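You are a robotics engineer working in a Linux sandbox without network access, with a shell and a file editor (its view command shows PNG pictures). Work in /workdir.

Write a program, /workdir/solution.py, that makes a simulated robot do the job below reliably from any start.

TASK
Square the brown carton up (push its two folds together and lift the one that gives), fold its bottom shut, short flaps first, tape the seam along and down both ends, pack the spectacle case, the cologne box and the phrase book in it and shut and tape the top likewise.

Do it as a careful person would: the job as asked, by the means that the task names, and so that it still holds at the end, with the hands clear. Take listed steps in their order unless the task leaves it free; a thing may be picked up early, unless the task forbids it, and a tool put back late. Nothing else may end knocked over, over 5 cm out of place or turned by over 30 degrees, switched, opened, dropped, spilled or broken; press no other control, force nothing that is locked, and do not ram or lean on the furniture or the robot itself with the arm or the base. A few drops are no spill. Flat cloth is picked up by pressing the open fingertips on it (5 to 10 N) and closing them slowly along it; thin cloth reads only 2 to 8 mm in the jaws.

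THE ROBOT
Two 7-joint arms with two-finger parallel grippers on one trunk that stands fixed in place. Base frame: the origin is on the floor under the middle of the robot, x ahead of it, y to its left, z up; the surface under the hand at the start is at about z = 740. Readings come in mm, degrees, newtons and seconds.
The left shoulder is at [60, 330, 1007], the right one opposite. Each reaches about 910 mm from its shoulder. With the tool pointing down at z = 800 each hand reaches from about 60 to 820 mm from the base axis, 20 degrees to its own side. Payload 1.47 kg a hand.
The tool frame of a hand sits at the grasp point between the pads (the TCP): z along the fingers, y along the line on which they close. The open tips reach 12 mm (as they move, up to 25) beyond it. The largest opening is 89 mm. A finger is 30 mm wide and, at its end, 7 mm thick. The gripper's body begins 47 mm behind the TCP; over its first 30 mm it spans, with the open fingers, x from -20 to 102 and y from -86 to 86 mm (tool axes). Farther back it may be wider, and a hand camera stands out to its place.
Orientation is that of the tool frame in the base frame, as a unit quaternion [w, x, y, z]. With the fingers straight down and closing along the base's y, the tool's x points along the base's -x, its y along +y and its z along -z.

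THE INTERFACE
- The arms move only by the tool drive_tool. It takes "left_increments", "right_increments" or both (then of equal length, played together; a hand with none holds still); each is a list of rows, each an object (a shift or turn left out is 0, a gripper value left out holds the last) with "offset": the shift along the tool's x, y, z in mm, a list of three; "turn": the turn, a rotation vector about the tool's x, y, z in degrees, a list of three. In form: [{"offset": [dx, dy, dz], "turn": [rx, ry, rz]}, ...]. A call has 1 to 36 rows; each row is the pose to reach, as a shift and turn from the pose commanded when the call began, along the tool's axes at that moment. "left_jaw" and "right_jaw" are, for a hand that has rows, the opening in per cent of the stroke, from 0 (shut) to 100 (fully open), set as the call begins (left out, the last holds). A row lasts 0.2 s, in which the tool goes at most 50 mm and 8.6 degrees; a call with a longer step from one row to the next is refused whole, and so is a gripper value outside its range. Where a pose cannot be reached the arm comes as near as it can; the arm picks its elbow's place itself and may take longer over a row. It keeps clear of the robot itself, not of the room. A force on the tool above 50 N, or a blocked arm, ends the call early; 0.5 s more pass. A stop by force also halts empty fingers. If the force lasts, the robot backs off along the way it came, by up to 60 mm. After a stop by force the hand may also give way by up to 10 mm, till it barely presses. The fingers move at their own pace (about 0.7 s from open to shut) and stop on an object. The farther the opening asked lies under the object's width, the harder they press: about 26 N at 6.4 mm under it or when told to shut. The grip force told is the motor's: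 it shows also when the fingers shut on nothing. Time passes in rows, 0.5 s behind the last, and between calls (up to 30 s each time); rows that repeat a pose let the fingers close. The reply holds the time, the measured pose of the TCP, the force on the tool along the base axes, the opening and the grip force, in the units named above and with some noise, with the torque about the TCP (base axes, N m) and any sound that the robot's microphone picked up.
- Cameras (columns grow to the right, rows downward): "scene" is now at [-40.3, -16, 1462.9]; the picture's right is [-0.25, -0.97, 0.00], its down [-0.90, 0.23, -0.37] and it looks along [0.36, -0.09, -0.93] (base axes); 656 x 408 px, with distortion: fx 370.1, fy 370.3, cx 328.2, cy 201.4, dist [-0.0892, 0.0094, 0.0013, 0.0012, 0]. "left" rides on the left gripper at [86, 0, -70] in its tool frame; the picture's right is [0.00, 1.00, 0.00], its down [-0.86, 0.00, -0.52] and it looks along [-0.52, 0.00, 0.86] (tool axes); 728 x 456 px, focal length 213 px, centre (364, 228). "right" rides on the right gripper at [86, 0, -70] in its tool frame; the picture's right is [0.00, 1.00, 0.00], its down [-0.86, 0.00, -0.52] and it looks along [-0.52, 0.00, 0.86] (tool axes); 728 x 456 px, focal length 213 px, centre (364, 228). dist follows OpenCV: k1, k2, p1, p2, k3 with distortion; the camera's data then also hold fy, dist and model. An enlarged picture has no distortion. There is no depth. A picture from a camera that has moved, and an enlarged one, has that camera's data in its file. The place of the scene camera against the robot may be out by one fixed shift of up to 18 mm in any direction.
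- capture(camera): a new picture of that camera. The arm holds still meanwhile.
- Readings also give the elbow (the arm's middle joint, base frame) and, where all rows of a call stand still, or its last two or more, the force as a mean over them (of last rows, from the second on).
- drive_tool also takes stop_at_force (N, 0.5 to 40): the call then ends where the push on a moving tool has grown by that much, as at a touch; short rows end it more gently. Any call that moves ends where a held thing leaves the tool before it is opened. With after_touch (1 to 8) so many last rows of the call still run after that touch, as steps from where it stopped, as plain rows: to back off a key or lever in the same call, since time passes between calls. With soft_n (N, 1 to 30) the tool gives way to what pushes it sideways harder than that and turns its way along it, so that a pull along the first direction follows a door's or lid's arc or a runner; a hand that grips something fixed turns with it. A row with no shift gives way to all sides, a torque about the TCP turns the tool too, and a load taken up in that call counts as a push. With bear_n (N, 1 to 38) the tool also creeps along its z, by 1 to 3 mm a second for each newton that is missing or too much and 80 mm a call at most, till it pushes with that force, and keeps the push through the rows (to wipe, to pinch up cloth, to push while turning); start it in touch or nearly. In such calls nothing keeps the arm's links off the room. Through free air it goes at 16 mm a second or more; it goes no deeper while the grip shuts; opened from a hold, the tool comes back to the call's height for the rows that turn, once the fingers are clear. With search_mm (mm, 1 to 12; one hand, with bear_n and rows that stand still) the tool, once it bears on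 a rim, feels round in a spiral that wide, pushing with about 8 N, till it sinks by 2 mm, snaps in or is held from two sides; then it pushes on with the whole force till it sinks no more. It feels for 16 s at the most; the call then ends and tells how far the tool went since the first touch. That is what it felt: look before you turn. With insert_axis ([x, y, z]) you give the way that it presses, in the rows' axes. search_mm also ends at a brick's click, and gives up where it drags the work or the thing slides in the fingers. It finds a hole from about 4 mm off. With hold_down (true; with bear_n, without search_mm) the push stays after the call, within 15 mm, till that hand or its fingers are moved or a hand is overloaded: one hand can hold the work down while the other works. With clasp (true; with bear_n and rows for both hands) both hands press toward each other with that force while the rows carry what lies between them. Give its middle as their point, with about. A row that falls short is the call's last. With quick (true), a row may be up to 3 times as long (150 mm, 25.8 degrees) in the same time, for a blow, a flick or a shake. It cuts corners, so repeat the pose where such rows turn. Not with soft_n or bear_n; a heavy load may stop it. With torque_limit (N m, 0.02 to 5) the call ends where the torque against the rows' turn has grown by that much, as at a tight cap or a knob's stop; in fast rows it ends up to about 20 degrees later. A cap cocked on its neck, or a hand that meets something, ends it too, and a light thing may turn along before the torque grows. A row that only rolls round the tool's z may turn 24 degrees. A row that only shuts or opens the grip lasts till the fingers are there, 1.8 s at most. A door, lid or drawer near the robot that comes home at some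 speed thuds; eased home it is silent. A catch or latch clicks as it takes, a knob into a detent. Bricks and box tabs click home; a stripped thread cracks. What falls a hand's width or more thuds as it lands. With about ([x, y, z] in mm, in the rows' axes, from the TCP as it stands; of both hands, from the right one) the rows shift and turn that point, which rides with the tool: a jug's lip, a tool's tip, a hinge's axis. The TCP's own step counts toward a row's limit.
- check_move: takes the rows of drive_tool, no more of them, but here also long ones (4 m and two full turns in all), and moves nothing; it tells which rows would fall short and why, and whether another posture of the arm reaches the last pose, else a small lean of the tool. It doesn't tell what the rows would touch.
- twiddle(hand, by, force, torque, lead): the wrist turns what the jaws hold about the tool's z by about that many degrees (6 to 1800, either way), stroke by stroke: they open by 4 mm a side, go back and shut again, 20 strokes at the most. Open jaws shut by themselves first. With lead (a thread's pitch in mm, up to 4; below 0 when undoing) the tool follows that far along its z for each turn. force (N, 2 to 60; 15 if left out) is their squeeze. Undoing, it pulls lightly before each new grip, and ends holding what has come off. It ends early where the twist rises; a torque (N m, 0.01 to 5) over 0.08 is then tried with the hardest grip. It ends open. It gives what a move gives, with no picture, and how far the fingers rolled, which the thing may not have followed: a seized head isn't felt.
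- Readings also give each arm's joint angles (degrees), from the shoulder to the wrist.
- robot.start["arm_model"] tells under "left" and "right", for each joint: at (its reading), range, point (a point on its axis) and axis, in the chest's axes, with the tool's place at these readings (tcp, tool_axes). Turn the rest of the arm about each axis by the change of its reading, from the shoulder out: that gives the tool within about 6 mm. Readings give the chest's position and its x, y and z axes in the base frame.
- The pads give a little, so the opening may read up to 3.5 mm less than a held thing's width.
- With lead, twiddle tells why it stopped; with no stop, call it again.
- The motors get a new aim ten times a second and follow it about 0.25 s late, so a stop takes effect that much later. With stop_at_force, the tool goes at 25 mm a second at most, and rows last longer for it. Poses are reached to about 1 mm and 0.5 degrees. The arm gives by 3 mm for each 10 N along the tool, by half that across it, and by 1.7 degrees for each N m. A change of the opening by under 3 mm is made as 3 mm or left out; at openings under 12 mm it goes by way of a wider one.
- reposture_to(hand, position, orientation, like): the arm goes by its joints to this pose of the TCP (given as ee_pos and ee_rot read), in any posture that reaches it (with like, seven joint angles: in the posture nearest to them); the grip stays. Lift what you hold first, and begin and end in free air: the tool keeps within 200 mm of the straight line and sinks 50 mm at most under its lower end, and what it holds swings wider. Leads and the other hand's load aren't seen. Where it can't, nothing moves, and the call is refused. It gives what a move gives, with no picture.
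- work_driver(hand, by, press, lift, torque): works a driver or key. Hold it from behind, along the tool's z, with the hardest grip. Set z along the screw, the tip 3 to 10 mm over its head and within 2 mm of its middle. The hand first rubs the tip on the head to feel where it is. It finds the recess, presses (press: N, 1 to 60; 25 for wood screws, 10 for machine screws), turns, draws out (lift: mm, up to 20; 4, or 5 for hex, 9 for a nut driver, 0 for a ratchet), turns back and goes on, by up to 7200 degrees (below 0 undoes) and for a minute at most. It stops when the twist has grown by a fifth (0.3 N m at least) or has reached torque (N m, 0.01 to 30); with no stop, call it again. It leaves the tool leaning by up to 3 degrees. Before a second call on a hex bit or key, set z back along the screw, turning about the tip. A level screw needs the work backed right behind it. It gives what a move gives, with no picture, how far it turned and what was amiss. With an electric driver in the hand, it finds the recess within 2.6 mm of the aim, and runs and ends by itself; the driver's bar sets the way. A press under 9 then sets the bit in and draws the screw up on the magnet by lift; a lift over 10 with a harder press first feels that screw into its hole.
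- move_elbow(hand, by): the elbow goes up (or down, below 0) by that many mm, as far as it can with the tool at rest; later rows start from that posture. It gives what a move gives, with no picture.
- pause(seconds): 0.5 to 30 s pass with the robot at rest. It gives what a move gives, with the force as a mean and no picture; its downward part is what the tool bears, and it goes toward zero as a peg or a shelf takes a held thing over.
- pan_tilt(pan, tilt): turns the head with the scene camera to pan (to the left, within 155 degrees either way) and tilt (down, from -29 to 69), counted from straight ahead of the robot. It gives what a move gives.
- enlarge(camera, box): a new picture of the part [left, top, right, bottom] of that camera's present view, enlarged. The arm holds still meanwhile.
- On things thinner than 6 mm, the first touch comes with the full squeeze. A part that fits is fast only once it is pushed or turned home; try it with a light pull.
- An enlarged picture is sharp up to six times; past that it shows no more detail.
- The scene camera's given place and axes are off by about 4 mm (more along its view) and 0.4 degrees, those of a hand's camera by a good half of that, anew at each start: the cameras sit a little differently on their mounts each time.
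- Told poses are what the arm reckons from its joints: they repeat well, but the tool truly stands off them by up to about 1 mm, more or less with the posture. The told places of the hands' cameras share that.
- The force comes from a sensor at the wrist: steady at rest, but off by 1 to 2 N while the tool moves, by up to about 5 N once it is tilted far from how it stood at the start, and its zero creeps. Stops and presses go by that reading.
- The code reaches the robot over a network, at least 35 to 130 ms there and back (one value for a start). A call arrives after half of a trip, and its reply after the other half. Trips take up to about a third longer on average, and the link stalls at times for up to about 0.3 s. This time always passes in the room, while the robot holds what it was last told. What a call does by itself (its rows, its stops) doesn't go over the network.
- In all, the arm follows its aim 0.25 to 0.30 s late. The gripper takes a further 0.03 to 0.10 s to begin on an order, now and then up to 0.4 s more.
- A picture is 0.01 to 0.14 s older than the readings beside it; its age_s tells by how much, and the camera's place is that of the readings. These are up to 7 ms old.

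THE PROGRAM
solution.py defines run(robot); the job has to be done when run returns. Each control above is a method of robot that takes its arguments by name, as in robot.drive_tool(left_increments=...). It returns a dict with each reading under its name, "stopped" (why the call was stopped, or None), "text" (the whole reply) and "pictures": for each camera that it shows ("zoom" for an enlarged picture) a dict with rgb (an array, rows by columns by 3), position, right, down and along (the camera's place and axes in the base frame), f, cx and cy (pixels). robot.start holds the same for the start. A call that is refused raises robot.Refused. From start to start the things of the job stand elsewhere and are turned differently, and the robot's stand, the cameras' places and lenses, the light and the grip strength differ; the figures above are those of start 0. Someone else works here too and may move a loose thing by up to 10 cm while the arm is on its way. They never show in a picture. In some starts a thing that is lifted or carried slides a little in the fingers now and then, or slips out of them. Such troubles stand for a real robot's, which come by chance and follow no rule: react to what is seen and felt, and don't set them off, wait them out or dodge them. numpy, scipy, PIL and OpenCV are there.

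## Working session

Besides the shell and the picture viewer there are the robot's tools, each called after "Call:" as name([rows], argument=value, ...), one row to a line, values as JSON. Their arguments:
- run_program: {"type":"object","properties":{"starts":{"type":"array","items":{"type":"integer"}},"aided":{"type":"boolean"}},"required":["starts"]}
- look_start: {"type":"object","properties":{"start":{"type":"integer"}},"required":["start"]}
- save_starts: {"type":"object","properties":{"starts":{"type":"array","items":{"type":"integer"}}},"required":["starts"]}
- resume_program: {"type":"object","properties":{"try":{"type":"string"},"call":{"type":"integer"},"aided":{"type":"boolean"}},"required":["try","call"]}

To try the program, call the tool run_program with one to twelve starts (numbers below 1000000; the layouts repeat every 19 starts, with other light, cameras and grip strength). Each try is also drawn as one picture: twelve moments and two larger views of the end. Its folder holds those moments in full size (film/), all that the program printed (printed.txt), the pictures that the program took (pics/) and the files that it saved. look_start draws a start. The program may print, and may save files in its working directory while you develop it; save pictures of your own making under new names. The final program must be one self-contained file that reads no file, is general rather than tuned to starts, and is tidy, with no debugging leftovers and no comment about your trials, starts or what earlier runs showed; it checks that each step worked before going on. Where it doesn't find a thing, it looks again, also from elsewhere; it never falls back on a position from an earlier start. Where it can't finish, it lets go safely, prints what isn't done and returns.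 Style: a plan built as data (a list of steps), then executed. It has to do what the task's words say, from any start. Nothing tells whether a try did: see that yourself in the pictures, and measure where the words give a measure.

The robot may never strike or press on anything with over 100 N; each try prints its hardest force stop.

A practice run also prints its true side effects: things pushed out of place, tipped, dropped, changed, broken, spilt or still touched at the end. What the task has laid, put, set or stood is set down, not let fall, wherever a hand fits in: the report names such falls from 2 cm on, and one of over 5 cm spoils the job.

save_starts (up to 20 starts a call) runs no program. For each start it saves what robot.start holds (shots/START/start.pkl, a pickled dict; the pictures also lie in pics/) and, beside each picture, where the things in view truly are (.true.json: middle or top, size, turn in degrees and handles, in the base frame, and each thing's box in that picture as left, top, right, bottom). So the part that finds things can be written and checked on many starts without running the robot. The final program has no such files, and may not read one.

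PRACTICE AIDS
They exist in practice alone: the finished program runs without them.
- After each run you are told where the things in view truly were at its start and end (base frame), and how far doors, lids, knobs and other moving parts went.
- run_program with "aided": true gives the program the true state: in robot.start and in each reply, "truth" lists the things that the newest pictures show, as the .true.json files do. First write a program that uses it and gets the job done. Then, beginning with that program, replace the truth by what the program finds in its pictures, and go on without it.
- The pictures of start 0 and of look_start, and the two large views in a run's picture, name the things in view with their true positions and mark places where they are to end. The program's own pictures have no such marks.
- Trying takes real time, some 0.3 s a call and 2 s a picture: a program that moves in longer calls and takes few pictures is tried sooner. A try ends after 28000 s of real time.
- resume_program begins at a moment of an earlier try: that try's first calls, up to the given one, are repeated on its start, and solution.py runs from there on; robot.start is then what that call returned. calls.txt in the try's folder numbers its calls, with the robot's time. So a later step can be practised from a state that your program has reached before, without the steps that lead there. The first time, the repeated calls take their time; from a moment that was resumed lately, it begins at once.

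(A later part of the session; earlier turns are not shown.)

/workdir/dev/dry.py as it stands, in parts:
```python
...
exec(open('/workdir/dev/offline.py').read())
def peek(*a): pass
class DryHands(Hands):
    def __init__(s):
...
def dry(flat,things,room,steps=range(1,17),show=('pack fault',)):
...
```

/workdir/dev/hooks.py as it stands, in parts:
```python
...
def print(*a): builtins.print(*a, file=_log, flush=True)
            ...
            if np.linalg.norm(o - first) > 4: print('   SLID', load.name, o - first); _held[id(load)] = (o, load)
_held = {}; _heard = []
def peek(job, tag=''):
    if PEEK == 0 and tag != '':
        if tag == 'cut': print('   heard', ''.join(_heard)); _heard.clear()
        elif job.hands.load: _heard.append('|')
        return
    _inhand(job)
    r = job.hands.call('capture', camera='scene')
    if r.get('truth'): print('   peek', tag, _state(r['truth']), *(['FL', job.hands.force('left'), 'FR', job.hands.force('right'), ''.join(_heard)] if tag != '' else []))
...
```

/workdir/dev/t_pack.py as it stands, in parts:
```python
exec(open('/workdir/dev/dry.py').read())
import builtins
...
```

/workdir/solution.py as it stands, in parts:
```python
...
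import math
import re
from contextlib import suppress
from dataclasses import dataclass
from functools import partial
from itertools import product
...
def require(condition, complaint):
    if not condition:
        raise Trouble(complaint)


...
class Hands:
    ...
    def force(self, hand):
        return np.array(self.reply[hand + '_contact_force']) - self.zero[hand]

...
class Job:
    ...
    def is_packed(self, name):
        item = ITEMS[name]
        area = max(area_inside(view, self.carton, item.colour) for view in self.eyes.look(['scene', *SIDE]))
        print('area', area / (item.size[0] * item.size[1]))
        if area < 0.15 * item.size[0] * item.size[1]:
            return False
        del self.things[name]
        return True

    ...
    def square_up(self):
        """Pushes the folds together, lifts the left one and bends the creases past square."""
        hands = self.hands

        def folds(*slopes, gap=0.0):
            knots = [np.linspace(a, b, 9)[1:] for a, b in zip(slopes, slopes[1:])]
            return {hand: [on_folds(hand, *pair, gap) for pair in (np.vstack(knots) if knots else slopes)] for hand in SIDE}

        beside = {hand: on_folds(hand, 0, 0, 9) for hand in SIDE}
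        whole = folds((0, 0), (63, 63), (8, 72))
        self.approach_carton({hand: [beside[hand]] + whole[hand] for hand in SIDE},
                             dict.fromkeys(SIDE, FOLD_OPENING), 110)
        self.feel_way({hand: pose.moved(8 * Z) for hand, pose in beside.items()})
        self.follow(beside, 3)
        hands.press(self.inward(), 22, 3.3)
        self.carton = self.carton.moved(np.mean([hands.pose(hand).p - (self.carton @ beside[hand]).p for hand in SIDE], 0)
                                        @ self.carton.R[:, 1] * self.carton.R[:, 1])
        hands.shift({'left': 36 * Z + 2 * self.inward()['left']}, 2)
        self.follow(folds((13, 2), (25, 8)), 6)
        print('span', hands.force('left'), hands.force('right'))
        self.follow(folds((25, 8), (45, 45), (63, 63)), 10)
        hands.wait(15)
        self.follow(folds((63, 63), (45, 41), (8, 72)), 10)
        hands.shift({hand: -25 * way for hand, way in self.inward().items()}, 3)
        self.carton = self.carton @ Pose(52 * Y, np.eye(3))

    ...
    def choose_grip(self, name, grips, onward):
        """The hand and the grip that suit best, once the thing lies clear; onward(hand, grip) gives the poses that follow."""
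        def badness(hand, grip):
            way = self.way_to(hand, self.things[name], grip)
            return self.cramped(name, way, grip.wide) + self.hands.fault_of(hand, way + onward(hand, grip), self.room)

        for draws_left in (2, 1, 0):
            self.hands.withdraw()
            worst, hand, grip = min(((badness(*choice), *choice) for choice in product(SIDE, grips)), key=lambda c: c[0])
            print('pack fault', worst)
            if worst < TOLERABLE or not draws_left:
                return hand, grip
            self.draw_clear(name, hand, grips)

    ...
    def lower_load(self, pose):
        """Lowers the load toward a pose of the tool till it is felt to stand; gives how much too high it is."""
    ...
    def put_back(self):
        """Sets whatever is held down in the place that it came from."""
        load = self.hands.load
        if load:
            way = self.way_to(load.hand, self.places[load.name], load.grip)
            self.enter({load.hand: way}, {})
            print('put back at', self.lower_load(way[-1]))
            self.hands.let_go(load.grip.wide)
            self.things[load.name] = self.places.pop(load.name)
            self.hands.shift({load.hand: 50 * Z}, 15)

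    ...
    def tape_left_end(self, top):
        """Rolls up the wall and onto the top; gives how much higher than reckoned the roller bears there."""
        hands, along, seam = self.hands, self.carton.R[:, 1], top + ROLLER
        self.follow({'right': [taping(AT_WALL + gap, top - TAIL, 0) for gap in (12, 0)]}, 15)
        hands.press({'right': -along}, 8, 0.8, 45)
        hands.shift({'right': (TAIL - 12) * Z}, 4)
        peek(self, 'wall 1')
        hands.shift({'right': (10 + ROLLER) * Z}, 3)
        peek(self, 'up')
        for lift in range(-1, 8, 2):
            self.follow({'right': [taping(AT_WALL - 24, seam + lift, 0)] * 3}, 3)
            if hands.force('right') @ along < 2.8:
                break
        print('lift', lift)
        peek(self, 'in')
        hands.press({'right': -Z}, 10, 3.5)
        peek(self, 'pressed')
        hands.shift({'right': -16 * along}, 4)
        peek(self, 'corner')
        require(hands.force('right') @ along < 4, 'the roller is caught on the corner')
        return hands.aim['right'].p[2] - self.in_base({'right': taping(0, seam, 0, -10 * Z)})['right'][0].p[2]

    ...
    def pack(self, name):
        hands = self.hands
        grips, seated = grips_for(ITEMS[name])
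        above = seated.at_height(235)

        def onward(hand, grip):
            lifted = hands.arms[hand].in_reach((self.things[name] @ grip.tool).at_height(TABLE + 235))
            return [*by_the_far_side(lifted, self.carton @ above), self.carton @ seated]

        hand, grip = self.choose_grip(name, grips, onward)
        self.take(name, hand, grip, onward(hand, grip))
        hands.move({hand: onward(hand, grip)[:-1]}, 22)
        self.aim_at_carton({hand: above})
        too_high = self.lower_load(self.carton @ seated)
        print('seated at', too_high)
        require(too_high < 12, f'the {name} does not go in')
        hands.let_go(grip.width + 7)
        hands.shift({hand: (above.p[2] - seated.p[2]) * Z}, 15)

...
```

Call:
resume_program(try="061_start87", call=243, aided=true)

```text
start 87: the program ran to its end; ended at 562 s after 161 calls; force stops 0; side effects: lost gun is still touched; picture: runs/062_start87/film.png
truly, at the start (base frame, mm): spectacle case middle [409.0, 49.0, 757.0], turned 21.0 degrees; brown carton inside top [535.0, -175.0, 813.0], turned -104.0 degrees; cologne box middle [612.0, 78.0, 758.0], turned 24.0 degrees; phrase book middle [738.0, 97.0, 753.0], turned -7.0 degrees; brown carton back wall middle [543.0, -321.0, 751.0], turned to 178.0 degrees (shut 90.0, open 0.0); brown carton back bottom flap middle [462.0, -301.0, 751.0], turned to 0.0 degrees (shut 90.0, open 0.0); brown carton back top flap middle [625.0, -341.0, 751.0], turned to 0.0 degrees (shut 90.0, open 0.0); brown carton left wall middle [584.0, -151.0, 748.0], turned to 2.0 degrees (shut 90.0, open 0.0); brown carton front bottom flap middle [495.0, -165.0, 742.0], turned to 0.0 degrees (shut 90.0, open 0.0); brown carton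 front top flap middle [658.0, -205.0, 742.0], turned to 0.0 degrees (shut 90.0, open 0.0); brown carton left bottom flap middle [507.0, -132.0, 748.0], turned to 0.0 degrees (shut 90.0, open 0.0); brown carton left top flap middle [662.0, -170.0, 748.0], turned to 0.0 degrees (shut 90.0, open 0.0); carton leaflet middle [807.0, -210.0, 873.0], turned -96.0 degrees; red tape gun middle [531.0, -552.0, 769.0], turned 12.0 degrees; hand towel middle [830.0, 669.0, 1061.0], its own corners [[957.0, 886.0, 1053.0], [948.0, 885.0, 1059.0], [943.0, 887.0, 1064.0], [951.0, 869.0, 1070.0]], 26% lying open; book middle [810.0, 765.0, 848.0], turned -90.0 degrees
truly, at the end (base frame, mm): brown carton middle [319.0, -248.0, 859.0], turned -92.0 degrees; spectacle case middle [409.0, 49.0, 757.0], turned 21.0 degrees; brown carton inside top [390.0, -250.0, 901.0], turned -92.0 degrees; cologne box middle [612.0, 78.0, 758.0], turned 24.0 degrees; phrase book middle [738.0, 97.0, 753.0], turned -7.0 degrees; red tape gun middle [216.0, -556.0, 994.0], turned 4.0 degrees; brown carton right bottom flap middle [389.0, -325.0, 901.0], turned to 94.3 degrees (shut 90.0, open 0.0); brown carton right wall middle [387.0, -360.0, 859.0], turned to 87.2 degrees (shut 90.0, open 0.0); brown carton front bottom flap middle [347.0, -249.0, 929.0], turned to 51.7 degrees (shut 90.0, open 0.0); brown carton back bottom flap middle [433.0, -258.0, 928.0], turned to 53.3 degrees (shut 90.0, open 0.0); brown carton right top flap middle [387.0, -360.0, 779.0], turned to -0.0 degrees (shut 90.0, open 0.0)
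truly, parts that move: brown carton back wall turns from 90 (shut) to 0 (open) degrees: 178 at the start, 53.2 to 178 on the way, 92.8 at the end; brown carton back bottom flap turns from 90 (shut) to 0 (open) degrees: 0 at the start, 0 to 90.4 on the way, 53.3 at the end; brown carton back top flap turns from 90 (shut) to 0 (open) degrees: 0 at the start, -0.1 to 0.9 on the way, 0.5 at the end; brown carton left wall turns from 90 (shut) to 0 (open) degrees: 2 at the start, 2 to 126.8 on the way, 87.2 at the end; brown carton front bottom flap turns from 90 (shut) to 0 (open) degrees: 0 at the start, 0 to 87.9 on the way, 51.7 at the end; brown carton front top flap turns from 90 (shut) to 0 (open) degrees: 0 at the start, -0.1 to 0.6 on the way, 0.2 at the end; brown carton left bottom flap turns from 90 (shut) to 0 (open) degrees: 0 at the start, 0 to 163 on the way, 96.2 at the end; brown carton left top flap turns from 90 (shut) to 0 (open) degrees: 0 at the start, 0 to 0 on the way, 0 at the end
```

```bash
cd /workdir; head -20 runs/062_start87/log.txt | cut -c1-190
```

```text
== 98 extra call 137 t 415
start [ 443.3 -848.7  768.3] [431.0, -722.0, 769.0] 88.0 0 in tool [-126.1   17.7   -0.5] F [-1.9 -0.4  0.7] T [32. -7. 15.] w 22.1
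0 [ 443.8 -848.4  808.5] [432.0, -720.0, 790.0] 87.0 9 in tool [-127.9   17.7   17.5] F [-0.7 -1.1 -1.3] T [ 17. -28.  -1.] w 22.1
1 [ 444.6 -848.5  848.6] [433.0, -723.0, 811.0] 88.0 17 in tool [-125.1   17.    36.7] F [-0.6 -0.2 -3. ] T [-38. -16.   3.] w 22.1
2 [ 443.8 -847.9  888.3] [432.0, -726.0, 832.0] 87.0 27 in tool [-120.9   17.    57.1] F [-1.  -0.6 -1.7] T [-17. -24.   3.] w 22.1
3 [ 444.4 -848.1  928.7] [432.0, -736.0, 852.0] 87.0 38 in tool [-111.1   17.2   77.2] F [-0.4 -0.6 -1.6] T [  3. -23.   2.] w 22.1
4 [ 444.2 -848.1  969. ] [430.0, -751.0, 871.0] 88.0 51 in tool [-96.1  18.6  98.2] F [-1.1 -1.  -1.3] T [-16. -24.   2.] w 22.1
5 [ 443.7 -847.6 1008. ] [428.0, -779.0, 888.0] 89.0 69 in tool [-67.5  19.1 120.1] F [-0.9 -0.6 -1.8] T [-13. -23.   1.] w 22.1
6 [ 444.7 -848.2 1048. ] [429.0, -783.0, 926.0] 89.0 71 in tool [-64.1  18.6 122.2] F [-1.  -0.2 -3.7] T [-27. -23.   0.] w 22.1
   162 >> right hand out of reach, approached as far as the arm can: row 2 (row 2: the arm is stretched; short by 11.0 mm and 0.0 degrees)
Could not extra: a pose is out of reach.
   165 r q [-48 -38  -1 123  -1  95 -49] fault 0.10
   see bottom folded [s] at [ 394.8 -262.4] -1.1 bend 3 misfit 0.02 moved 11
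   see tape gun [s] at [248.7  84.1] -177.1 bend 0 misfit 0.34 moved 803 err [169.6 597.3] -0.1
   see spectacle case [s] at [414.9  46.3] 20.7 bend 1 misfit 0.03 moved 1 err [ 5.9 -2.7] -0.3
   see cologne box [s] at [623.9  76.4] -63.5 bend 0 misfit 0.02 moved 1 err [11.9 -1.6] 2.5
   see phrase book [s] at [741.3  93.5] 83.6 bend -0 misfit 0.02 moved 2 err [ 3.3 -3.5] 0.6
   see tape gun [s] at [251.  78.] -174.2 bend 6 misfit 0.33 moved 797 err [173.9 598.4] 2.8
   see tape gun [s] at [ 398.9 -742.2] 97.2 bend 1 misfit 0.03 moved 333 err [ 143.8 -332.8] 4.2
start [ 230.1 -540.1 1130.3] [223.0, -556.0, 996.0] 3.0 102 in tool [ -6.8  16.2 134.3] F [-0.5 -0.3 -3.4] T [12. -9.  1.] w 22.1
```

```bash
cd /workdir
dev/do <<'E'
sub(J,"        print('span', hands.force('left'), hands.force('right'))\n","")
sub(J,"print('area'","note('area'")
sub(J,"print('pack fault'","note('pack fault'")
sub(J,"print('lift'","note('lift'")
sub(J,"print('put back at', self.lower_load(way[-1]))","self.lower_load(way[-1])")
sub(J,"""        too_high = self.lower_load(self.carton @ seated)
        print('seated at', too_high)
        require(too_high < 12, f'the {name} does not go in')""","""        require(self.lower_load(self.carton @ seated) < 12, f'the {name} does not go in')""")
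sub('/workdir/dev/hooks.py',"_held = {}; _heard = []","""_held = {}; _heard = []; note = print; _lower = Job.lower_load
def _lower2(self, pose):
    r = _lower(self, pose); print('seated at', r); return r
Job.lower_load = _lower2""")
sub('/workdir/dev/build',"if 'truth' in A:","""import re
if 'final' in A: s=re.sub(r'(?m)^ +(peek|note)\\(.*\\n','',s)
if 'truth' in A:""")
sub('/workdir/dev/dry.py',"def peek(*a): pass","def peek(*a): pass\ndef note(*a): print(*a)")
E
dev/build final; cp solution.py /tmp/final_061.py; wc solution.py; python3 -m pyflakes solution.py; awk 'length>125' solution.py | wc -l; dev/build quiet
```

```text
 1619  9113 78105 solution.py
10
python3.13: No module named pyflakes
```

Call:
run_program(starts=[95,96,97,98,99,100,101,102,103,104,105,106], aided=true)

```text
start 95: the program ran to its end; ended at 1080 s after 578 calls; force stops 0; side effects: none; picture: runs/063_start95/film.png
truly, at the start (base frame, mm): brown carton middle [457.0, -149.0, 742.0], turned -78.0 degrees; spectacle case middle [381.0, 153.0, 757.0], turned 11.0 degrees; brown carton inside top [416.0, -158.0, 813.0], turned -78.0 degrees; cologne box middle [289.0, 31.0, 758.0], turned 62.0 degrees; phrase book middle [539.0, 101.0, 753.0], turned 25.0 degrees; brown carton back wall middle [485.0, -286.0, 751.0], turned to 178.0 degrees (shut 90.0, open 0.0); brown carton back bottom flap middle [403.0, -303.0, 751.0], turned to 0.0 degrees (shut 90.0, open 0.0); brown carton back top flap middle [568.0, -269.0, 751.0], turned to 0.0 degrees (shut 90.0, open 0.0); brown carton left wall middle [450.0, -115.0, 748.0], turned to 2.0 degrees (shut 90.0, open 0.0); brown carton front bottom flap middle [375.0, -166.0, 742.0], turned to 0.0 degrees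 (shut 90.0, open 0.0); brown carton front top flap middle [539.0, -132.0, 742.0], turned to 0.0 degrees (shut 90.0, open 0.0); brown carton left bottom flap middle [372.0, -131.0, 748.0], turned to 0.0 degrees (shut 90.0, open 0.0); brown carton left top flap middle [528.0, -99.0, 748.0], turned to 0.0 degrees (shut 90.0, open 0.0); carton leaflet middle [762.0, -163.0, 873.0], turned -89.0 degrees; red tape gun middle [462.0, -555.0, 769.0], turned -14.0 degrees; grey paperback book middle [730.0, 370.0, 1055.0], turned -84.0 degrees
truly, at the end (base frame, mm): brown carton middle [471.0, -211.0, 790.0], turned -87.0 degrees; brown carton right top flap middle [403.0, -289.0, 834.0], turned to 90.0 degrees (shut 90.0, open 0.0); brown carton right wall middle [406.0, -325.0, 790.0], turned to 87.3 degrees (shut 90.0, open 0.0); red tape gun middle [458.0, -559.0, 769.0], turned -14.0 degrees
truly, parts that move: brown carton back wall turns from 90 (shut) to 0 (open) degrees: 178 at the start, 52.8 to 178 on the way, 92.7 at the end; brown carton back bottom flap turns from 90 (shut) to 0 (open) degrees: 0 at the start, 0 to 90.5 on the way, 90.1 at the end; brown carton back top flap turns from 90 (shut) to 0 (open) degrees: 0 at the start, -85.5 to 90.3 on the way, 90.3 at the end; brown carton left wall turns from 90 (shut) to 0 (open) degrees: 2 at the start, 2 to 127.2 on the way, 87.3 at the end; brown carton front bottom flap turns from 90 (shut) to 0 (open) degrees: 0 at the start, 0 to 90.5 on the way, 90.1 at the end; brown carton front top flap turns from 90 (shut) to 0 (open) degrees: 0 at the start, -85.7 to 90.3 on the way, 90.3 at the end; brown carton left bottom flap turns from 90 (shut) to 0 (open) degrees: 0 at the start, 0 to 162.7 on the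 way, 89.8 at the end; brown carton left top flap turns from 90 (shut) to 0 (open) degrees: 0 at the start, 0 to 102.6 on the way, 90 at the end

start 96: the program ran to its end; ended at 1142 s after 587 calls; force stops 0; side effects: none; picture: runs/063_start96/film.png
truly, at the start (base frame, mm): brown carton middle [390.0, -40.0, 742.0], turned -90.0 degrees; spectacle case middle [370.0, 235.0, 757.0], turned -2.0 degrees; brown carton inside top [348.0, -40.0, 813.0], turned -90.0 degrees; cologne box middle [584.0, 142.0, 758.0], turned -100.0 degrees; phrase book middle [579.0, 252.0, 753.0], turned -113.0 degrees; brown carton back top flap middle [474.0, -180.0, 751.0], turned to 0.0 degrees (shut 90.0, open 0.0); brown carton back wall middle [390.0, -180.0, 751.0], turned to 178.0 degrees (shut 90.0, open 0.0); brown carton front top flap middle [474.0, -40.0, 742.0], turned to 0.0 degrees (shut 90.0, open 0.0); brown carton back bottom flap middle [306.0, -180.0, 751.0], turned to 0.0 degrees (shut 90.0, open 0.0); brown carton left top flap middle [470.0, -5.0, 748.0], turned to 0.0 degrees (shut 90.0, open 0.0); brown carton left wall middle [390.0, -5.0, 748.0], turned to 2.0 degrees (shut 90.0, open 0.0); brown carton front bottom flap middle [306.0, -40.0, 742.0], turned to 0.0 degrees (shut 90.0, open 0.0); brown carton left bottom flap middle [310.0, -5.0, 748.0], turned to 0.0 degrees (shut 90.0, open 0.0); grey paperback book middle [730.0, 470.0, 1055.0], turned -84.0 degrees; front half of the grey paperback book middle [730.0, 470.0, 1064.0], turned to -0.0 degrees (shut 0.0, open 180.0); cover of the grey paperback book middle [730.0, 470.0, 1069.0], turned to -0.0 degrees (shut 0.0, open 180.0)
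truly, at the end (base frame, mm): brown carton middle [458.0, -200.0, 790.0], turned -88.0 degrees; brown carton right top flap middle [388.0, -277.0, 834.0], turned to 90.0 degrees (shut 90.0, open 0.0); brown carton right wall middle [391.0, -312.0, 790.0], turned to 87.3 degrees (shut 90.0, open 0.0)
truly, parts that move: brown carton back top flap turns from 90 (shut) to 0 (open) degrees: 0 at the start, -85.5 to 90.3 on the way, 90.3 at the end; brown carton back wall turns from 90 (shut) to 0 (open) degrees: 178 at the start, 52.7 to 178 on the way, 92.7 at the end; brown carton front top flap turns from 90 (shut) to 0 (open) degrees: 0 at the start, -87.4 to 90.3 on the way, 90.3 at the end; brown carton back bottom flap turns from 90 (shut) to 0 (open) degrees: 0 at the start, 0 to 90.4 on the way, 90.1 at the end; brown carton left top flap turns from 90 (shut) to 0 (open) degrees: 0 at the start, 0 to 102.6 on the way, 90 at the end; brown carton left wall turns from 90 (shut) to 0 (open) degrees: 2 at the start, 2 to 127.3 on the way, 87.3 at the end; brown carton front bottom flap turns from 90 (shut) to 0 (open) degrees: 0 at the start, 0 to 90.6 on the way, 90.1 at the end; brown carton left bottom flap turns from 90 (shut) to 0 (open) degrees: 0 at the start, 0 to 164.6 on the way, 89.8 at the end

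start 97: the program ran to its end; ended at 1055 s after 569 calls; force stops 0; side effects: none; picture: runs/063_start97/film.png
truly, at the start (base frame, mm): brown carton middle [458.0, -249.0, 742.0], turned -92.0 degrees; spectacle case middle [412.0, 34.0, 757.0], turned -180.0 degrees; brown carton inside top [416.0, -247.0, 813.0], turned -92.0 degrees; cologne box middle [402.0, -61.0, 758.0], turned -86.0 degrees; phrase book middle [602.0, 9.0, 753.0], turned 153.0 degrees; brown carton back wall middle [452.0, -388.0, 751.0], turned to 178.0 degrees (shut 90.0, open 0.0); brown carton back top flap middle [536.0, -392.0, 751.0], turned to 0.0 degrees (shut 90.0, open 0.0); brown carton back bottom flap middle [368.0, -385.0, 751.0], turned to 0.0 degrees (shut 90.0, open 0.0); brown carton front top flap middle [541.0, -252.0, 742.0], turned to 0.0 degrees (shut 90.0, open 0.0); brown carton left wall middle [459.0, -213.0, 748.0], turned to 2.0 degrees (shut 90.0, open 0.0); brown carton left top flap middle [539.0, -217.0, 748.0], turned to 0.0 degrees (shut 90.0, open 0.0); brown carton front bottom flap middle [374.0, -245.0, 742.0], turned to 0.0 degrees (shut 90.0, open 0.0); brown carton left bottom flap middle [379.0, -210.0, 748.0], turned to 0.0 degrees (shut 90.0, open 0.0); carton leaflet middle [799.0, -283.0, 873.0], turned -84.0 degrees; red tape gun middle [587.0, -620.0, 769.0], turned -5.0 degrees
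truly, at the end (base frame, mm): brown carton middle [457.0, -245.0, 790.0], turned -88.0 degrees; brown carton right top flap middle [387.0, -322.0, 834.0], turned to 90.0 degrees (shut 90.0, open 0.0); brown carton right wall middle [390.0, -358.0, 790.0], turned to 87.3 degrees (shut 90.0, open 0.0); brown carton back top flap middle [350.0, -256.0, 838.0], turned to 90.3 degrees (shut 90.0, open 0.0)
truly, parts that move: brown carton back wall turns from 90 (shut) to 0 (open) degrees: 178 at the start, 52.9 to 178 on the way, 92.7 at the end; brown carton back top flap turns from 90 (shut) to 0 (open) degrees: 0 at the start, -84.7 to 90.3 on the way, 90.3 at the end; brown carton back bottom flap turns from 90 (shut) to 0 (open) degrees: 0 at the start, 0 to 90.7 on the way, 90.1 at the end; brown carton front top flap turns from 90 (shut) to 0 (open) degrees: 0 at the start, -87.1 to 90.3 on the way, 90.3 at the end; brown carton left wall turns from 90 (shut) to 0 (open) degrees: 2 at the start, 2 to 127.1 on the way, 87.3 at the end; brown carton left top flap turns from 90 (shut) to 0 (open) degrees: 0 at the start, 0 to 102.7 on the way, 90 at the end; brown carton front bottom flap turns from 90 (shut) to 0 (open) degrees: 0 at the start, 0 to 90.6 on the way, 90.1 at the end; brown carton left bottom flap turns from 90 (shut) to 0 (open) degrees: 0 at the start, 0 to 162.8 on the way, 89.8 at the end

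start 98: the program ran to its end; ended at 1244 s after 672 calls; force stops 0; side effects: none; picture: runs/063_start98/film.png
truly, at the start (base frame, mm): brown carton middle [379.0, -158.0, 742.0], turned -102.0 degrees; spectacle case middle [364.0, 185.0, 757.0], turned -34.0 degrees; brown carton inside top [337.0, -150.0, 813.0], turned -102.0 degrees; cologne box middle [506.0, 60.0, 758.0], turned -98.0 degrees; phrase book middle [618.0, 166.0, 753.0], turned 23.0 degrees; brown carton left top flap middle [464.0, -140.0, 748.0], turned to 0.0 degrees (shut 90.0, open 0.0); brown carton front top flap middle [461.0, -175.0, 742.0], turned to 0.0 degrees (shut 90.0, open 0.0); brown carton left wall middle [386.0, -124.0, 748.0], turned to 2.0 degrees (shut 90.0, open 0.0); brown carton back top flap middle [433.0, -312.0, 751.0], turned to 0.0 degrees (shut 90.0, open 0.0); brown carton back wall middle [351.0, -295.0, 751.0], turned to 178.0 degrees (shut 90.0, open 0.0); brown carton left bottom flap middle [307.0, -108.0, 748.0], turned to 0.0 degrees (shut 90.0, open 0.0); brown carton front bottom flap middle [296.0, -142.0, 742.0], turned to 0.0 degrees (shut 90.0, open 0.0); brown carton back bottom flap middle [269.0, -279.0, 751.0], turned to 0.0 degrees (shut 90.0, open 0.0); carton leaflet middle [765.0, -123.0, 873.0], turned -85.0 degrees; red tape gun middle [445.0, -539.0, 769.0], turned 15.0 degrees
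truly, at the end (base frame, mm): brown carton middle [465.0, -207.0, 790.0], turned -87.0 degrees; brown carton right top flap middle [396.0, -286.0, 834.0], turned to 90.0 degrees (shut 90.0, open 0.0); red tape gun middle [446.0, -538.0, 769.0], turned 15.0 degrees; brown carton right wall middle [400.0, -321.0, 790.0], turned to 87.3 degrees (shut 90.0, open 0.0)
truly, parts that move: brown carton left top flap turns from 90 (shut) to 0 (open) degrees: 0 at the start, 0 to 102.7 on the way, 90 at the end; brown carton front top flap turns from 90 (shut) to 0 (open) degrees: 0 at the start, -86.7 to 90.3 on the way, 90.3 at the end; brown carton left wall turns from 90 (shut) to 0 (open) degrees: 2 at the start, 2 to 126.9 on the way, 87.3 at the end; brown carton back top flap turns from 90 (shut) to 0 (open) degrees: 0 at the start, -86.6 to 90.3 on the way, 90.3 at the end; brown carton back wall turns from 90 (shut) to 0 (open) degrees: 178 at the start, 53.1 to 178 on the way, 92.7 at the end; brown carton left bottom flap turns from 90 (shut) to 0 (open) degrees: 0 at the start, 0 to 162.5 on the way, 89.8 at the end; brown carton front bottom flap turns from 90 (shut) to 0 (open) degrees: 0 at the start, 0 to 90.5 on the way, 90.1 at the end; brown carton back bottom flap turns from 90 (shut) to 0 (open) degrees: 0 at the start, 0 to 90.5 on the way, 90.1 at the end

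start 99: the program ran to its end; ended at 1131 s after 578 calls; force stops 0; side effects: none; picture: runs/063_start99/film.png
truly, at the start (base frame, mm): brown carton middle [440.0, -253.0, 742.0], turned -77.0 degrees; spectacle case middle [382.0, 56.0, 757.0], turned 19.0 degrees; brown carton inside top [399.0, -262.0, 813.0], turned -77.0 degrees; cologne box middle [426.0, -73.0, 758.0], turned 81.0 degrees; phrase book middle [561.0, -3.0, 753.0], turned 91.0 degrees; brown carton back wall middle [472.0, -389.0, 751.0], turned to 178.0 degrees (shut 90.0, open 0.0); brown carton back bottom flap middle [391.0, -408.0, 751.0], turned to 0.0 degrees (shut 90.0, open 0.0); red tape gun middle [481.0, -596.0, 769.0], turned 34.0 degrees; brown carton back top flap middle [554.0, -369.0, 751.0], turned to 0.0 degrees (shut 90.0, open 0.0); brown carton front bottom flap middle [358.0, -272.0, 742.0], turned to 0.0 degrees (shut 90.0, open 0.0); brown carton left wall middle [431.0, -218.0, 748.0], turned to 2.0 degrees (shut 90.0, open 0.0); brown carton front top flap middle [521.0, -233.0, 742.0], turned to 0.0 degrees (shut 90.0, open 0.0); brown carton left bottom flap middle [354.0, -237.0, 748.0], turned to 0.0 degrees (shut 90.0, open 0.0); brown carton left top flap middle [509.0, -200.0, 748.0], turned to 0.0 degrees (shut 90.0, open 0.0); carton leaflet middle [775.0, -338.0, 873.0], turned -89.0 degrees; cover of the grey paperback book middle [730.0, 270.0, 1069.0], turned to -0.0 degrees (shut 0.0, open 180.0)
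truly, at the end (base frame, mm): brown carton middle [471.0, -264.0, 790.0], turned -87.0 degrees; brown carton right top flap middle [401.0, -342.0, 834.0], turned to 90.0 degrees (shut 90.0, open 0.0); brown carton right wall middle [404.0, -377.0, 790.0], turned to 87.4 degrees (shut 90.0, open 0.0); brown carton back top flap middle [363.0, -275.0, 838.0], turned to 90.3 degrees (shut 90.0, open 0.0); brown carton back wall middle [328.0, -277.0, 790.0], turned to 92.6 degrees (shut 90.0, open 0.0)
truly, parts that move: brown carton back wall turns from 90 (shut) to 0 (open) degrees: 178 at the start, 52.8 to 178 on the way, 92.6 at the end; brown carton back bottom flap turns from 90 (shut) to 0 (open) degrees: 0 at the start, -1 to 90.6 on the way, 90.1 at the end; brown carton back top flap turns from 90 (shut) to 0 (open) degrees: 0 at the start, -85.9 to 90.3 on the way, 90.3 at the end; brown carton front bottom flap turns from 90 (shut) to 0 (open) degrees: 0 at the start, -0.4 to 90.5 on the way, 90.1 at the end; brown carton left wall turns from 90 (shut) to 0 (open) degrees: 2 at the start, 2 to 127.2 on the way, 87.4 at the end; brown carton front top flap turns from 90 (shut) to 0 (open) degrees: 0 at the start, -86 to 90.3 on the way, 90.3 at the end; brown carton left bottom flap turns from 90 (shut) to 0 (open) degrees: 0 at the start, 0 to 162.6 on the way, 89.8 at the end; brown carton left top flap turns from 90 (shut) to 0 (open) degrees: 0 at the start, 0 to 102.6 on the way, 90 at the end

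start 100: the program ran to its end; ended at 1111 s after 576 calls; force stops 0; side effects: none; picture: runs/063_start100/film.png
truly, at the start (base frame, mm): brown carton middle [478.0, -163.0, 742.0], turned -102.0 degrees; spectacle case middle [456.0, 157.0, 757.0], turned 7.0 degrees; brown carton inside top [436.0, -154.0, 813.0], turned -102.0 degrees; cologne box middle [421.0, 33.0, 758.0], turned 18.0 degrees; phrase book middle [576.0, 36.0, 753.0], turned -139.0 degrees; brown carton back bottom flap middle [366.0, -282.0, 751.0], turned to 0.0 degrees (shut 90.0, open 0.0); brown carton back wall middle [448.0, -300.0, 751.0], turned to 178.0 degrees (shut 90.0, open 0.0); brown carton left bottom flap middle [407.0, -112.0, 748.0], turned to 0.0 degrees (shut 90.0, open 0.0); brown carton front bottom flap middle [396.0, -145.0, 742.0], turned to 0.0 degrees (shut 90.0, open 0.0); brown carton left wall middle [485.0, -129.0, 748.0], turned to 2.0 degrees (shut 90.0, open 0.0); brown carton back top flap middle [530.0, -318.0, 751.0], turned to 0.0 degrees (shut 90.0, open 0.0); brown carton front top flap middle [560.0, -181.0, 742.0], turned to 0.0 degrees (shut 90.0, open 0.0); brown carton left top flap middle [563.0, -146.0, 748.0], turned to 0.0 degrees (shut 90.0, open 0.0); carton leaflet middle [760.0, -98.0, 873.0], turned -91.0 degrees; grey paperback book middle [730.0, 370.0, 1055.0], turned -84.0 degrees; front half of the grey paperback book middle [730.0, 370.0, 1064.0], turned to -0.0 degrees (shut 0.0, open 180.0)
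truly, at the end (base frame, mm): brown carton middle [460.0, -206.0, 790.0], turned -88.0 degrees; red tape gun middle [398.0, -560.0, 769.0], turned 10.0 degrees; brown carton right top flap middle [390.0, -283.0, 834.0], turned to 90.0 degrees (shut 90.0, open 0.0); brown carton right wall middle [393.0, -319.0, 790.0], turned to 87.3 degrees (shut 90.0, open 0.0)
truly, parts that move: brown carton back bottom flap turns from 90 (shut) to 0 (open) degrees: 0 at the start, 0 to 90.5 on the way, 90.1 at the end; brown carton back wall turns from 90 (shut) to 0 (open) degrees: 178 at the start, 53.2 to 178 on the way, 92.7 at the end; brown carton left bottom flap turns from 90 (shut) to 0 (open) degrees: 0 at the start, 0 to 163.7 on the way, 89.8 at the end; brown carton front bottom flap turns from 90 (shut) to 0 (open) degrees: 0 at the start, 0 to 90.5 on the way, 90.1 at the end; brown carton left wall turns from 90 (shut) to 0 (open) degrees: 2 at the start, 2 to 126.8 on the way, 87.3 at the end; brown carton back top flap turns from 90 (shut) to 0 (open) degrees: 0 at the start, -85.3 to 90.3 on the way, 90.3 at the end; brown carton front top flap turns from 90 (shut) to 0 (open) degrees: 0 at the start, -86.3 to 90.3 on the way, 90.3 at the end; brown carton left top flap turns from 90 (shut) to 0 (open) degrees: 0 at the start, 0 to 102.7 on the way, 90 at the end

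start 101: the program ran to its end; ended at 1040 s after 566 calls; force stops 0; side effects: none; picture: runs/063_start101/film.png
truly, at the start (base frame, mm): brown carton middle [523.0, -201.0, 742.0], turned -89.0 degrees; spectacle case middle [407.0, 57.0, 757.0], turned 166.0 degrees; brown carton inside top [481.0, -201.0, 813.0], turned -89.0 degrees; cologne box middle [552.0, 103.0, 758.0], turned 152.0 degrees; phrase book middle [676.0, -10.0, 753.0], turned 25.0 degrees; brown carton left bottom flap middle [443.0, -167.0, 748.0], turned to 0.0 degrees (shut 90.0, open 0.0); brown carton front bottom flap middle [440.0, -202.0, 742.0], turned to 0.0 degrees (shut 90.0, open 0.0); brown carton back bottom flap middle [441.0, -342.0, 751.0], turned to 0.0 degrees (shut 90.0, open 0.0); brown carton left wall middle [523.0, -166.0, 748.0], turned to 2.0 degrees (shut 90.0, open 0.0); brown carton back wall middle [525.0, -341.0, 751.0], turned to 178.0 degrees (shut 90.0, open 0.0); brown carton left top flap middle [603.0, -165.0, 748.0], turned to 0.0 degrees (shut 90.0, open 0.0); brown carton front top flap middle [607.0, -200.0, 742.0], turned to 0.0 degrees (shut 90.0, open 0.0); brown carton back top flap middle [609.0, -340.0, 751.0], turned to 0.0 degrees (shut 90.0, open 0.0)
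truly, at the end (base frame, mm): brown carton middle [484.0, -207.0, 790.0], turned -87.0 degrees; brown carton right top flap middle [415.0, -285.0, 834.0], turned to 90.0 degrees (shut 90.0, open 0.0); brown carton right wall middle [418.0, -321.0, 790.0], turned to 87.3 degrees (shut 90.0, open 0.0)
truly, parts that move: brown carton left bottom flap turns from 90 (shut) to 0 (open) degrees: 0 at the start, 0 to 162.5 on the way, 89.8 at the end; brown carton front bottom flap turns from 90 (shut) to 0 (open) degrees: 0 at the start, 0 to 90.5 on the way, 90.1 at the end; brown carton back bottom flap turns from 90 (shut) to 0 (open) degrees: 0 at the start, 0 to 90.5 on the way, 90.1 at the end; brown carton left wall turns from 90 (shut) to 0 (open) degrees: 2 at the start, 2 to 127 on the way, 87.3 at the end; brown carton back wall turns from 90 (shut) to 0 (open) degrees: 178 at the start, 53 to 178 on the way, 92.7 at the end; brown carton left top flap turns from 90 (shut) to 0 (open) degrees: 0 at the start, 0 to 102.7 on the way, 90 at the end; brown carton front top flap turns from 90 (shut) to 0 (open) degrees: 0 at the start, -85.8 to 90.3 on the way, 90.3 at the end; brown carton back top flap turns from 90 (shut) to 0 (open) degrees: 0 at the start, -86.5 to 90.3 on the way, 90.3 at the end

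start 102: the program ran to its end; ended at 1060 s after 572 calls; force stops 0; side effects: none; picture: runs/063_start102/film.png
truly, at the start (base frame, mm): brown carton middle [408.0, -192.0, 742.0], turned -62.0 degrees; spectacle case middle [301.0, 98.0, 757.0], turned -162.0 degrees; brown carton inside top [371.0, -212.0, 813.0], turned -62.0 degrees; cologne box middle [316.0, -11.0, 758.0], turned -103.0 degrees; phrase book middle [562.0, 38.0, 753.0], turned 49.0 degrees; brown carton back bottom flap middle [400.0, -355.0, 751.0], turned to 0.0 degrees (shut 90.0, open 0.0); brown carton back wall middle [474.0, -315.0, 751.0], turned to 178.0 degrees (shut 90.0, open 0.0); brown carton left top flap middle [462.0, -123.0, 748.0], turned to 0.0 degrees (shut 90.0, open 0.0); brown carton front top flap middle [482.0, -152.0, 742.0], turned to 0.0 degrees (shut 90.0, open 0.0); brown carton front bottom flap middle [334.0, -231.0, 742.0], turned to 0.0 degrees (shut 90.0, open 0.0); brown carton left wall middle [392.0, -161.0, 748.0], turned to 2.0 degrees (shut 90.0, open 0.0); brown carton back top flap middle [548.0, -276.0, 751.0], turned to 0.0 degrees (shut 90.0, open 0.0); brown carton left bottom flap middle [321.0, -198.0, 748.0], turned to 0.0 degrees (shut 90.0, open 0.0); grey paperback book middle [730.0, 320.0, 1055.0], turned -84.0 degrees; red tape gun middle [504.0, -582.0, 769.0], turned 1.0 degrees; front half of the grey paperback book middle [730.0, 320.0, 1064.0], turned to -0.0 degrees (shut 0.0, open 180.0)
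truly, at the end (base frame, mm): brown carton middle [466.0, -219.0, 790.0], turned -88.0 degrees; brown carton right top flap middle [395.0, -296.0, 834.0], turned to 90.0 degrees (shut 90.0, open 0.0); brown carton right wall middle [398.0, -332.0, 790.0], turned to 87.3 degrees (shut 90.0, open 0.0); brown carton back top flap middle [358.0, -229.0, 838.0], turned to 90.3 degrees (shut 90.0, open 0.0)
truly, parts that move: brown carton back bottom flap turns from 90 (shut) to 0 (open) degrees: 0 at the start, -1 to 90.6 on the way, 90.1 at the end; brown carton back wall turns from 90 (shut) to 0 (open) degrees: 178 at the start, 53.2 to 178 on the way, 92.7 at the end; brown carton left top flap turns from 90 (shut) to 0 (open) degrees: 0 at the start, 0 to 102.7 on the way, 90 at the end; brown carton front top flap turns from 90 (shut) to 0 (open) degrees: 0 at the start, -87.1 to 90.3 on the way, 90.3 at the end; brown carton front bottom flap turns from 90 (shut) to 0 (open) degrees: 0 at the start, -1.3 to 90.5 on the way, 90.1 at the end; brown carton left wall turns from 90 (shut) to 0 (open) degrees: 2 at the start, 2 to 126.8 on the way, 87.3 at the end; brown carton back top flap turns from 90 (shut) to 0 (open) degrees: 0 at the start, -86.8 to 90.3 on the way, 90.3 at the end; brown carton left bottom flap turns from 90 (shut) to 0 (open) degrees: 0 at the start, 0 to 162.1 on the way, 89.8 at the end

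start 103: the program ran to its end; ended at 379 s after 222 calls; force stops 0; side effects: none; picture: runs/063_start103/film.png
truly, at the start (base frame, mm): brown carton middle [383.0, -134.0, 742.0], turned -81.0 degrees; spectacle case middle [286.0, 146.0, 757.0], turned -161.0 degrees; brown carton inside top [341.0, -140.0, 813.0], turned -81.0 degrees; cologne box middle [453.0, 92.0, 758.0], turned -124.0 degrees; phrase book middle [572.0, 122.0, 753.0], turned -6.0 degrees; brown carton back top flap middle [487.0, -259.0, 751.0], turned to 0.0 degrees (shut 90.0, open 0.0); brown carton back wall middle [404.0, -272.0, 751.0], turned to 178.0 degrees (shut 90.0, open 0.0); carton leaflet middle [732.0, -258.0, 873.0], turned -98.0 degrees; brown carton front top flap middle [465.0, -121.0, 742.0], turned to 0.0 degrees (shut 90.0, open 0.0); brown carton back bottom flap middle [321.0, -285.0, 751.0], turned to 0.0 degrees (shut 90.0, open 0.0); brown carton left top flap middle [456.0, -87.0, 748.0], turned to 0.0 degrees (shut 90.0, open 0.0); brown carton left wall middle [377.0, -99.0, 748.0], turned to 2.0 degrees (shut 90.0, open 0.0); red tape gun middle [390.0, -501.0, 769.0], turned 18.0 degrees; brown carton front bottom flap middle [300.0, -146.0, 742.0], turned to 0.0 degrees (shut 90.0, open 0.0); brown carton left bottom flap middle [298.0, -111.0, 748.0], turned to 0.0 degrees (shut 90.0, open 0.0); cover of the grey paperback book middle [730.0, 370.0, 1069.0], turned to -0.0 degrees (shut 0.0, open 180.0)
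truly, at the end (base frame, mm): brown carton middle [384.0, -190.0, 742.0], turned -89.0 degrees; spectacle case middle [286.0, 146.0, 757.0], turned -161.0 degrees; brown carton inside top [342.0, -190.0, 813.0], turned -89.0 degrees; cologne box middle [453.0, 92.0, 758.0], turned -124.0 degrees; phrase book middle [572.0, 122.0, 753.0], turned -6.0 degrees; red tape gun middle [389.0, -512.0, 769.0], turned 21.0 degrees; brown carton back bottom flap middle [302.0, -331.0, 751.0], turned to 0.0 degrees (shut 90.0, open 0.0)
truly, parts that move: brown carton back top flap turns from 90 (shut) to 0 (open) degrees: 0 at the start, 0 to 0 on the way, 0 at the end; brown carton back wall turns from 90 (shut) to 0 (open) degrees: 178 at the start, 178 to 178 on the way, 178 at the end; brown carton front top flap turns from 90 (shut) to 0 (open) degrees: 0 at the start, 0 to 0 on the way, 0 at the end; brown carton back bottom flap turns from 90 (shut) to 0 (open) degrees: 0 at the start, 0 to 0 on the way, 0 at the end; brown carton left top flap turns from 90 (shut) to 0 (open) degrees: 0 at the start, 0 to 0 on the way, 0 at the end; brown carton left wall turns from 90 (shut) to 0 (open) degrees: 2 at the start, 2 to 2 on the way, 2 at the end; brown carton front bottom flap turns from 90 (shut) to 0 (open) degrees: 0 at the start, 0 to 0 on the way, 0 at the end; brown carton left bottom flap turns from 90 (shut) to 0 (open) degrees: 0 at the start, 0 to 0 on the way, 0 at the end

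start 104: the program ran to its end; ended at 1054 s after 580 calls; force stops 0; side effects: none; picture: runs/063_start104/film.png
truly, at the start (base frame, mm): brown carton middle [408.0, -159.0, 742.0], turned -74.0 degrees; spectacle case middle [601.0, 173.0, 757.0], turned -174.0 degrees; brown carton inside top [367.0, -171.0, 813.0], turned -74.0 degrees; cologne box middle [392.0, 52.0, 758.0], turned -174.0 degrees; phrase book middle [548.0, 58.0, 753.0], turned -12.0 degrees; brown carton back wall middle [447.0, -293.0, 751.0], turned to 178.0 degrees (shut 90.0, open 0.0); brown carton back top flap middle [528.0, -269.0, 751.0], turned to 0.0 degrees (shut 90.0, open 0.0); brown carton back bottom flap middle [367.0, -317.0, 751.0], turned to 0.0 degrees (shut 90.0, open 0.0); red tape gun middle [541.0, -501.0, 769.0], turned 9.0 degrees; brown carton front top flap middle [488.0, -135.0, 742.0], turned to 0.0 degrees (shut 90.0, open 0.0); brown carton left wall middle [398.0, -125.0, 748.0], turned to 2.0 degrees (shut 90.0, open 0.0); brown carton left top flap middle [475.0, -102.0, 748.0], turned to 0.0 degrees (shut 90.0, open 0.0); brown carton front bottom flap middle [327.0, -182.0, 742.0], turned to 0.0 degrees (shut 90.0, open 0.0); brown carton left bottom flap middle [321.0, -148.0, 748.0], turned to 0.0 degrees (shut 90.0, open 0.0); carton leaflet middle [858.0, -234.0, 873.0], turned -89.0 degrees
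truly, at the end (base frame, mm): brown carton middle [469.0, -209.0, 790.0], turned -88.0 degrees; brown carton right top flap middle [399.0, -285.0, 834.0], turned to 90.0 degrees (shut 90.0, open 0.0); brown carton right wall middle [401.0, -321.0, 790.0], turned to 88.7 degrees (shut 90.0, open 0.0)
truly, parts that move: brown carton back wall turns from 90 (shut) to 0 (open) degrees: 178 at the start, 53 to 178 on the way, 91.3 at the end; brown carton back top flap turns from 90 (shut) to 0 (open) degrees: 0 at the start, -84.1 to 90.3 on the way, 90.3 at the end; brown carton back bottom flap turns from 90 (shut) to 0 (open) degrees: 0 at the start, -1.5 to 90.6 on the way, 90.1 at the end; brown carton front top flap turns from 90 (shut) to 0 (open) degrees: 0 at the start, -86.4 to 90.3 on the way, 90.3 at the end; brown carton left wall turns from 90 (shut) to 0 (open) degrees: 2 at the start, 2 to 127 on the way, 88.7 at the end; brown carton left top flap turns from 90 (shut) to 0 (open) degrees: 0 at the start, 0 to 102.6 on the way, 90 at the end; brown carton front bottom flap turns from 90 (shut) to 0 (open) degrees: 0 at the start, -0.6 to 90.8 on the way, 90.1 at the end; brown carton left bottom flap turns from 90 (shut) to 0 (open) degrees: 0 at the start, 0 to 165.6 on the way, 89.8 at the end

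start 105: the program ran to its end; ended at 989 s after 537 calls; force stops 0; side effects: none; picture: runs/063_start105/film.png
truly, at the start (base frame, mm): brown carton middle [456.0, -91.0, 742.0], turned -77.0 degrees; spectacle case middle [367.0, 142.0, 757.0], turned 104.0 degrees; brown carton inside top [415.0, -100.0, 813.0], turned -77.0 degrees; cologne box middle [497.0, 94.0, 758.0], turned 105.0 degrees; phrase book middle [633.0, 129.0, 753.0], turned 164.0 degrees; brown carton back wall middle [487.0, -228.0, 751.0], turned to 178.0 degrees (shut 90.0, open 0.0); brown carton back top flap middle [569.0, -210.0, 751.0], turned to 0.0 degrees (shut 90.0, open 0.0); brown carton back bottom flap middle [405.0, -246.0, 751.0], turned to 0.0 degrees (shut 90.0, open 0.0); brown carton front top flap middle [538.0, -73.0, 742.0], turned to 0.0 degrees (shut 90.0, open 0.0); brown carton left wall middle [449.0, -57.0, 748.0], turned to 2.0 degrees (shut 90.0, open 0.0); brown carton left top flap middle [527.0, -40.0, 748.0], turned to 0.0 degrees (shut 90.0, open 0.0); brown carton front bottom flap middle [374.0, -110.0, 742.0], turned to 0.0 degrees (shut 90.0, open 0.0); brown carton left bottom flap middle [371.0, -74.0, 748.0], turned to 0.0 degrees (shut 90.0, open 0.0); carton leaflet middle [788.0, -73.0, 873.0], turned -91.0 degrees; red tape gun middle [523.0, -539.0, 769.0], turned -14.0 degrees; grey paperback book middle [780.0, 420.0, 1055.0], turned -84.0 degrees
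truly, at the end (base frame, mm): brown carton middle [469.0, -208.0, 790.0], turned -87.0 degrees; brown carton right top flap middle [399.0, -286.0, 834.0], turned to 90.0 degrees (shut 90.0, open 0.0); brown carton right wall middle [402.0, -321.0, 790.0], turned to 87.3 degrees (shut 90.0, open 0.0)
truly, parts that move: brown carton back wall turns from 90 (shut) to 0 (open) degrees: 178 at the start, 53.1 to 178 on the way, 92.7 at the end; brown carton back top flap turns from 90 (shut) to 0 (open) degrees: 0 at the start, -86.4 to 90.3 on the way, 90.3 at the end; brown carton back bottom flap turns from 90 (shut) to 0 (open) degrees: 0 at the start, 0 to 90.5 on the way, 90.1 at the end; brown carton front top flap turns from 90 (shut) to 0 (open) degrees: 0 at the start, -86.8 to 90.3 on the way, 90.3 at the end; brown carton left wall turns from 90 (shut) to 0 (open) degrees: 2 at the start, 2 to 126.9 on the way, 87.3 at the end; brown carton left top flap turns from 90 (shut) to 0 (open) degrees: 0 at the start, 0 to 102.7 on the way, 90 at the end; brown carton front bottom flap turns from 90 (shut) to 0 (open) degrees: 0 at the start, 0 to 90.5 on the way, 90.1 at the end; brown carton left bottom flap turns from 90 (shut) to 0 (open) degrees: 0 at the start, 0 to 162.6 on the way, 89.8 at the end

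start 106: the program ran to its end; ended at 1130 s after 627 calls; force stops 0; side effects: none; picture: runs/063_start106/film.png
truly, at the start (base frame, mm): brown carton middle [576.0, -185.0, 742.0], turned -104.0 degrees; spectacle case middle [409.0, 49.0, 757.0], turned 21.0 degrees; brown carton inside top [535.0, -175.0, 813.0], turned -104.0 degrees; cologne box middle [612.0, 78.0, 758.0], turned 24.0 degrees; phrase book middle [738.0, 97.0, 753.0], turned -7.0 degrees; brown carton back wall middle [543.0, -321.0, 751.0], turned to 178.0 degrees (shut 90.0, open 0.0); brown carton back top flap middle [625.0, -341.0, 751.0], turned to 0.0 degrees (shut 90.0, open 0.0); brown carton back bottom flap middle [462.0, -301.0, 751.0], turned to 0.0 degrees (shut 90.0, open 0.0); brown carton left wall middle [584.0, -151.0, 748.0], turned to 2.0 degrees (shut 90.0, open 0.0); brown carton front top flap middle [658.0, -205.0, 742.0], turned to 0.0 degrees (shut 90.0, open 0.0); brown carton left top flap middle [662.0, -170.0, 748.0], turned to 0.0 degrees (shut 90.0, open 0.0); brown carton front bottom flap middle [495.0, -165.0, 742.0], turned to 0.0 degrees (shut 90.0, open 0.0); brown carton left bottom flap middle [507.0, -132.0, 748.0], turned to 0.0 degrees (shut 90.0, open 0.0); carton leaflet middle [807.0, -210.0, 873.0], turned -96.0 degrees; red tape gun middle [531.0, -552.0, 769.0], turned 12.0 degrees
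truly, at the end (base frame, mm): brown carton middle [468.0, -205.0, 790.0], turned -87.0 degrees; brown carton right top flap middle [399.0, -283.0, 834.0], turned to 90.0 degrees (shut 90.0, open 0.0); brown carton right wall middle [403.0, -318.0, 790.0], turned to 87.4 degrees (shut 90.0, open 0.0)
truly, parts that move: brown carton back wall turns from 90 (shut) to 0 (open) degrees: 178 at the start, 53.1 to 178 on the way, 92.6 at the end; brown carton back top flap turns from 90 (shut) to 0 (open) degrees: 0 at the start, -86.3 to 90.3 on the way, 90.3 at the end; brown carton back bottom flap turns from 90 (shut) to 0 (open) degrees: 0 at the start, 0 to 90.6 on the way, 90.1 at the end; brown carton left wall turns from 90 (shut) to 0 (open) degrees: 2 at the start, 2 to 126.9 on the way, 87.4 at the end; brown carton front top flap turns from 90 (shut) to 0 (open) degrees: 0 at the start, -86.8 to 90.3 on the way, 90.3 at the end; brown carton left top flap turns from 90 (shut) to 0 (open) degrees: 0 at the start, 0 to 102.7 on the way, 90 at the end; brown carton front bottom flap turns from 90 (shut) to 0 (open) degrees: 0 at the start, 0 to 90.5 on the way, 90 at the end; brown carton left bottom flap turns from 90 (shut) to 0 (open) degrees: 0 at the start, 0 to 162.8 on the way, 89.8 at the end
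```

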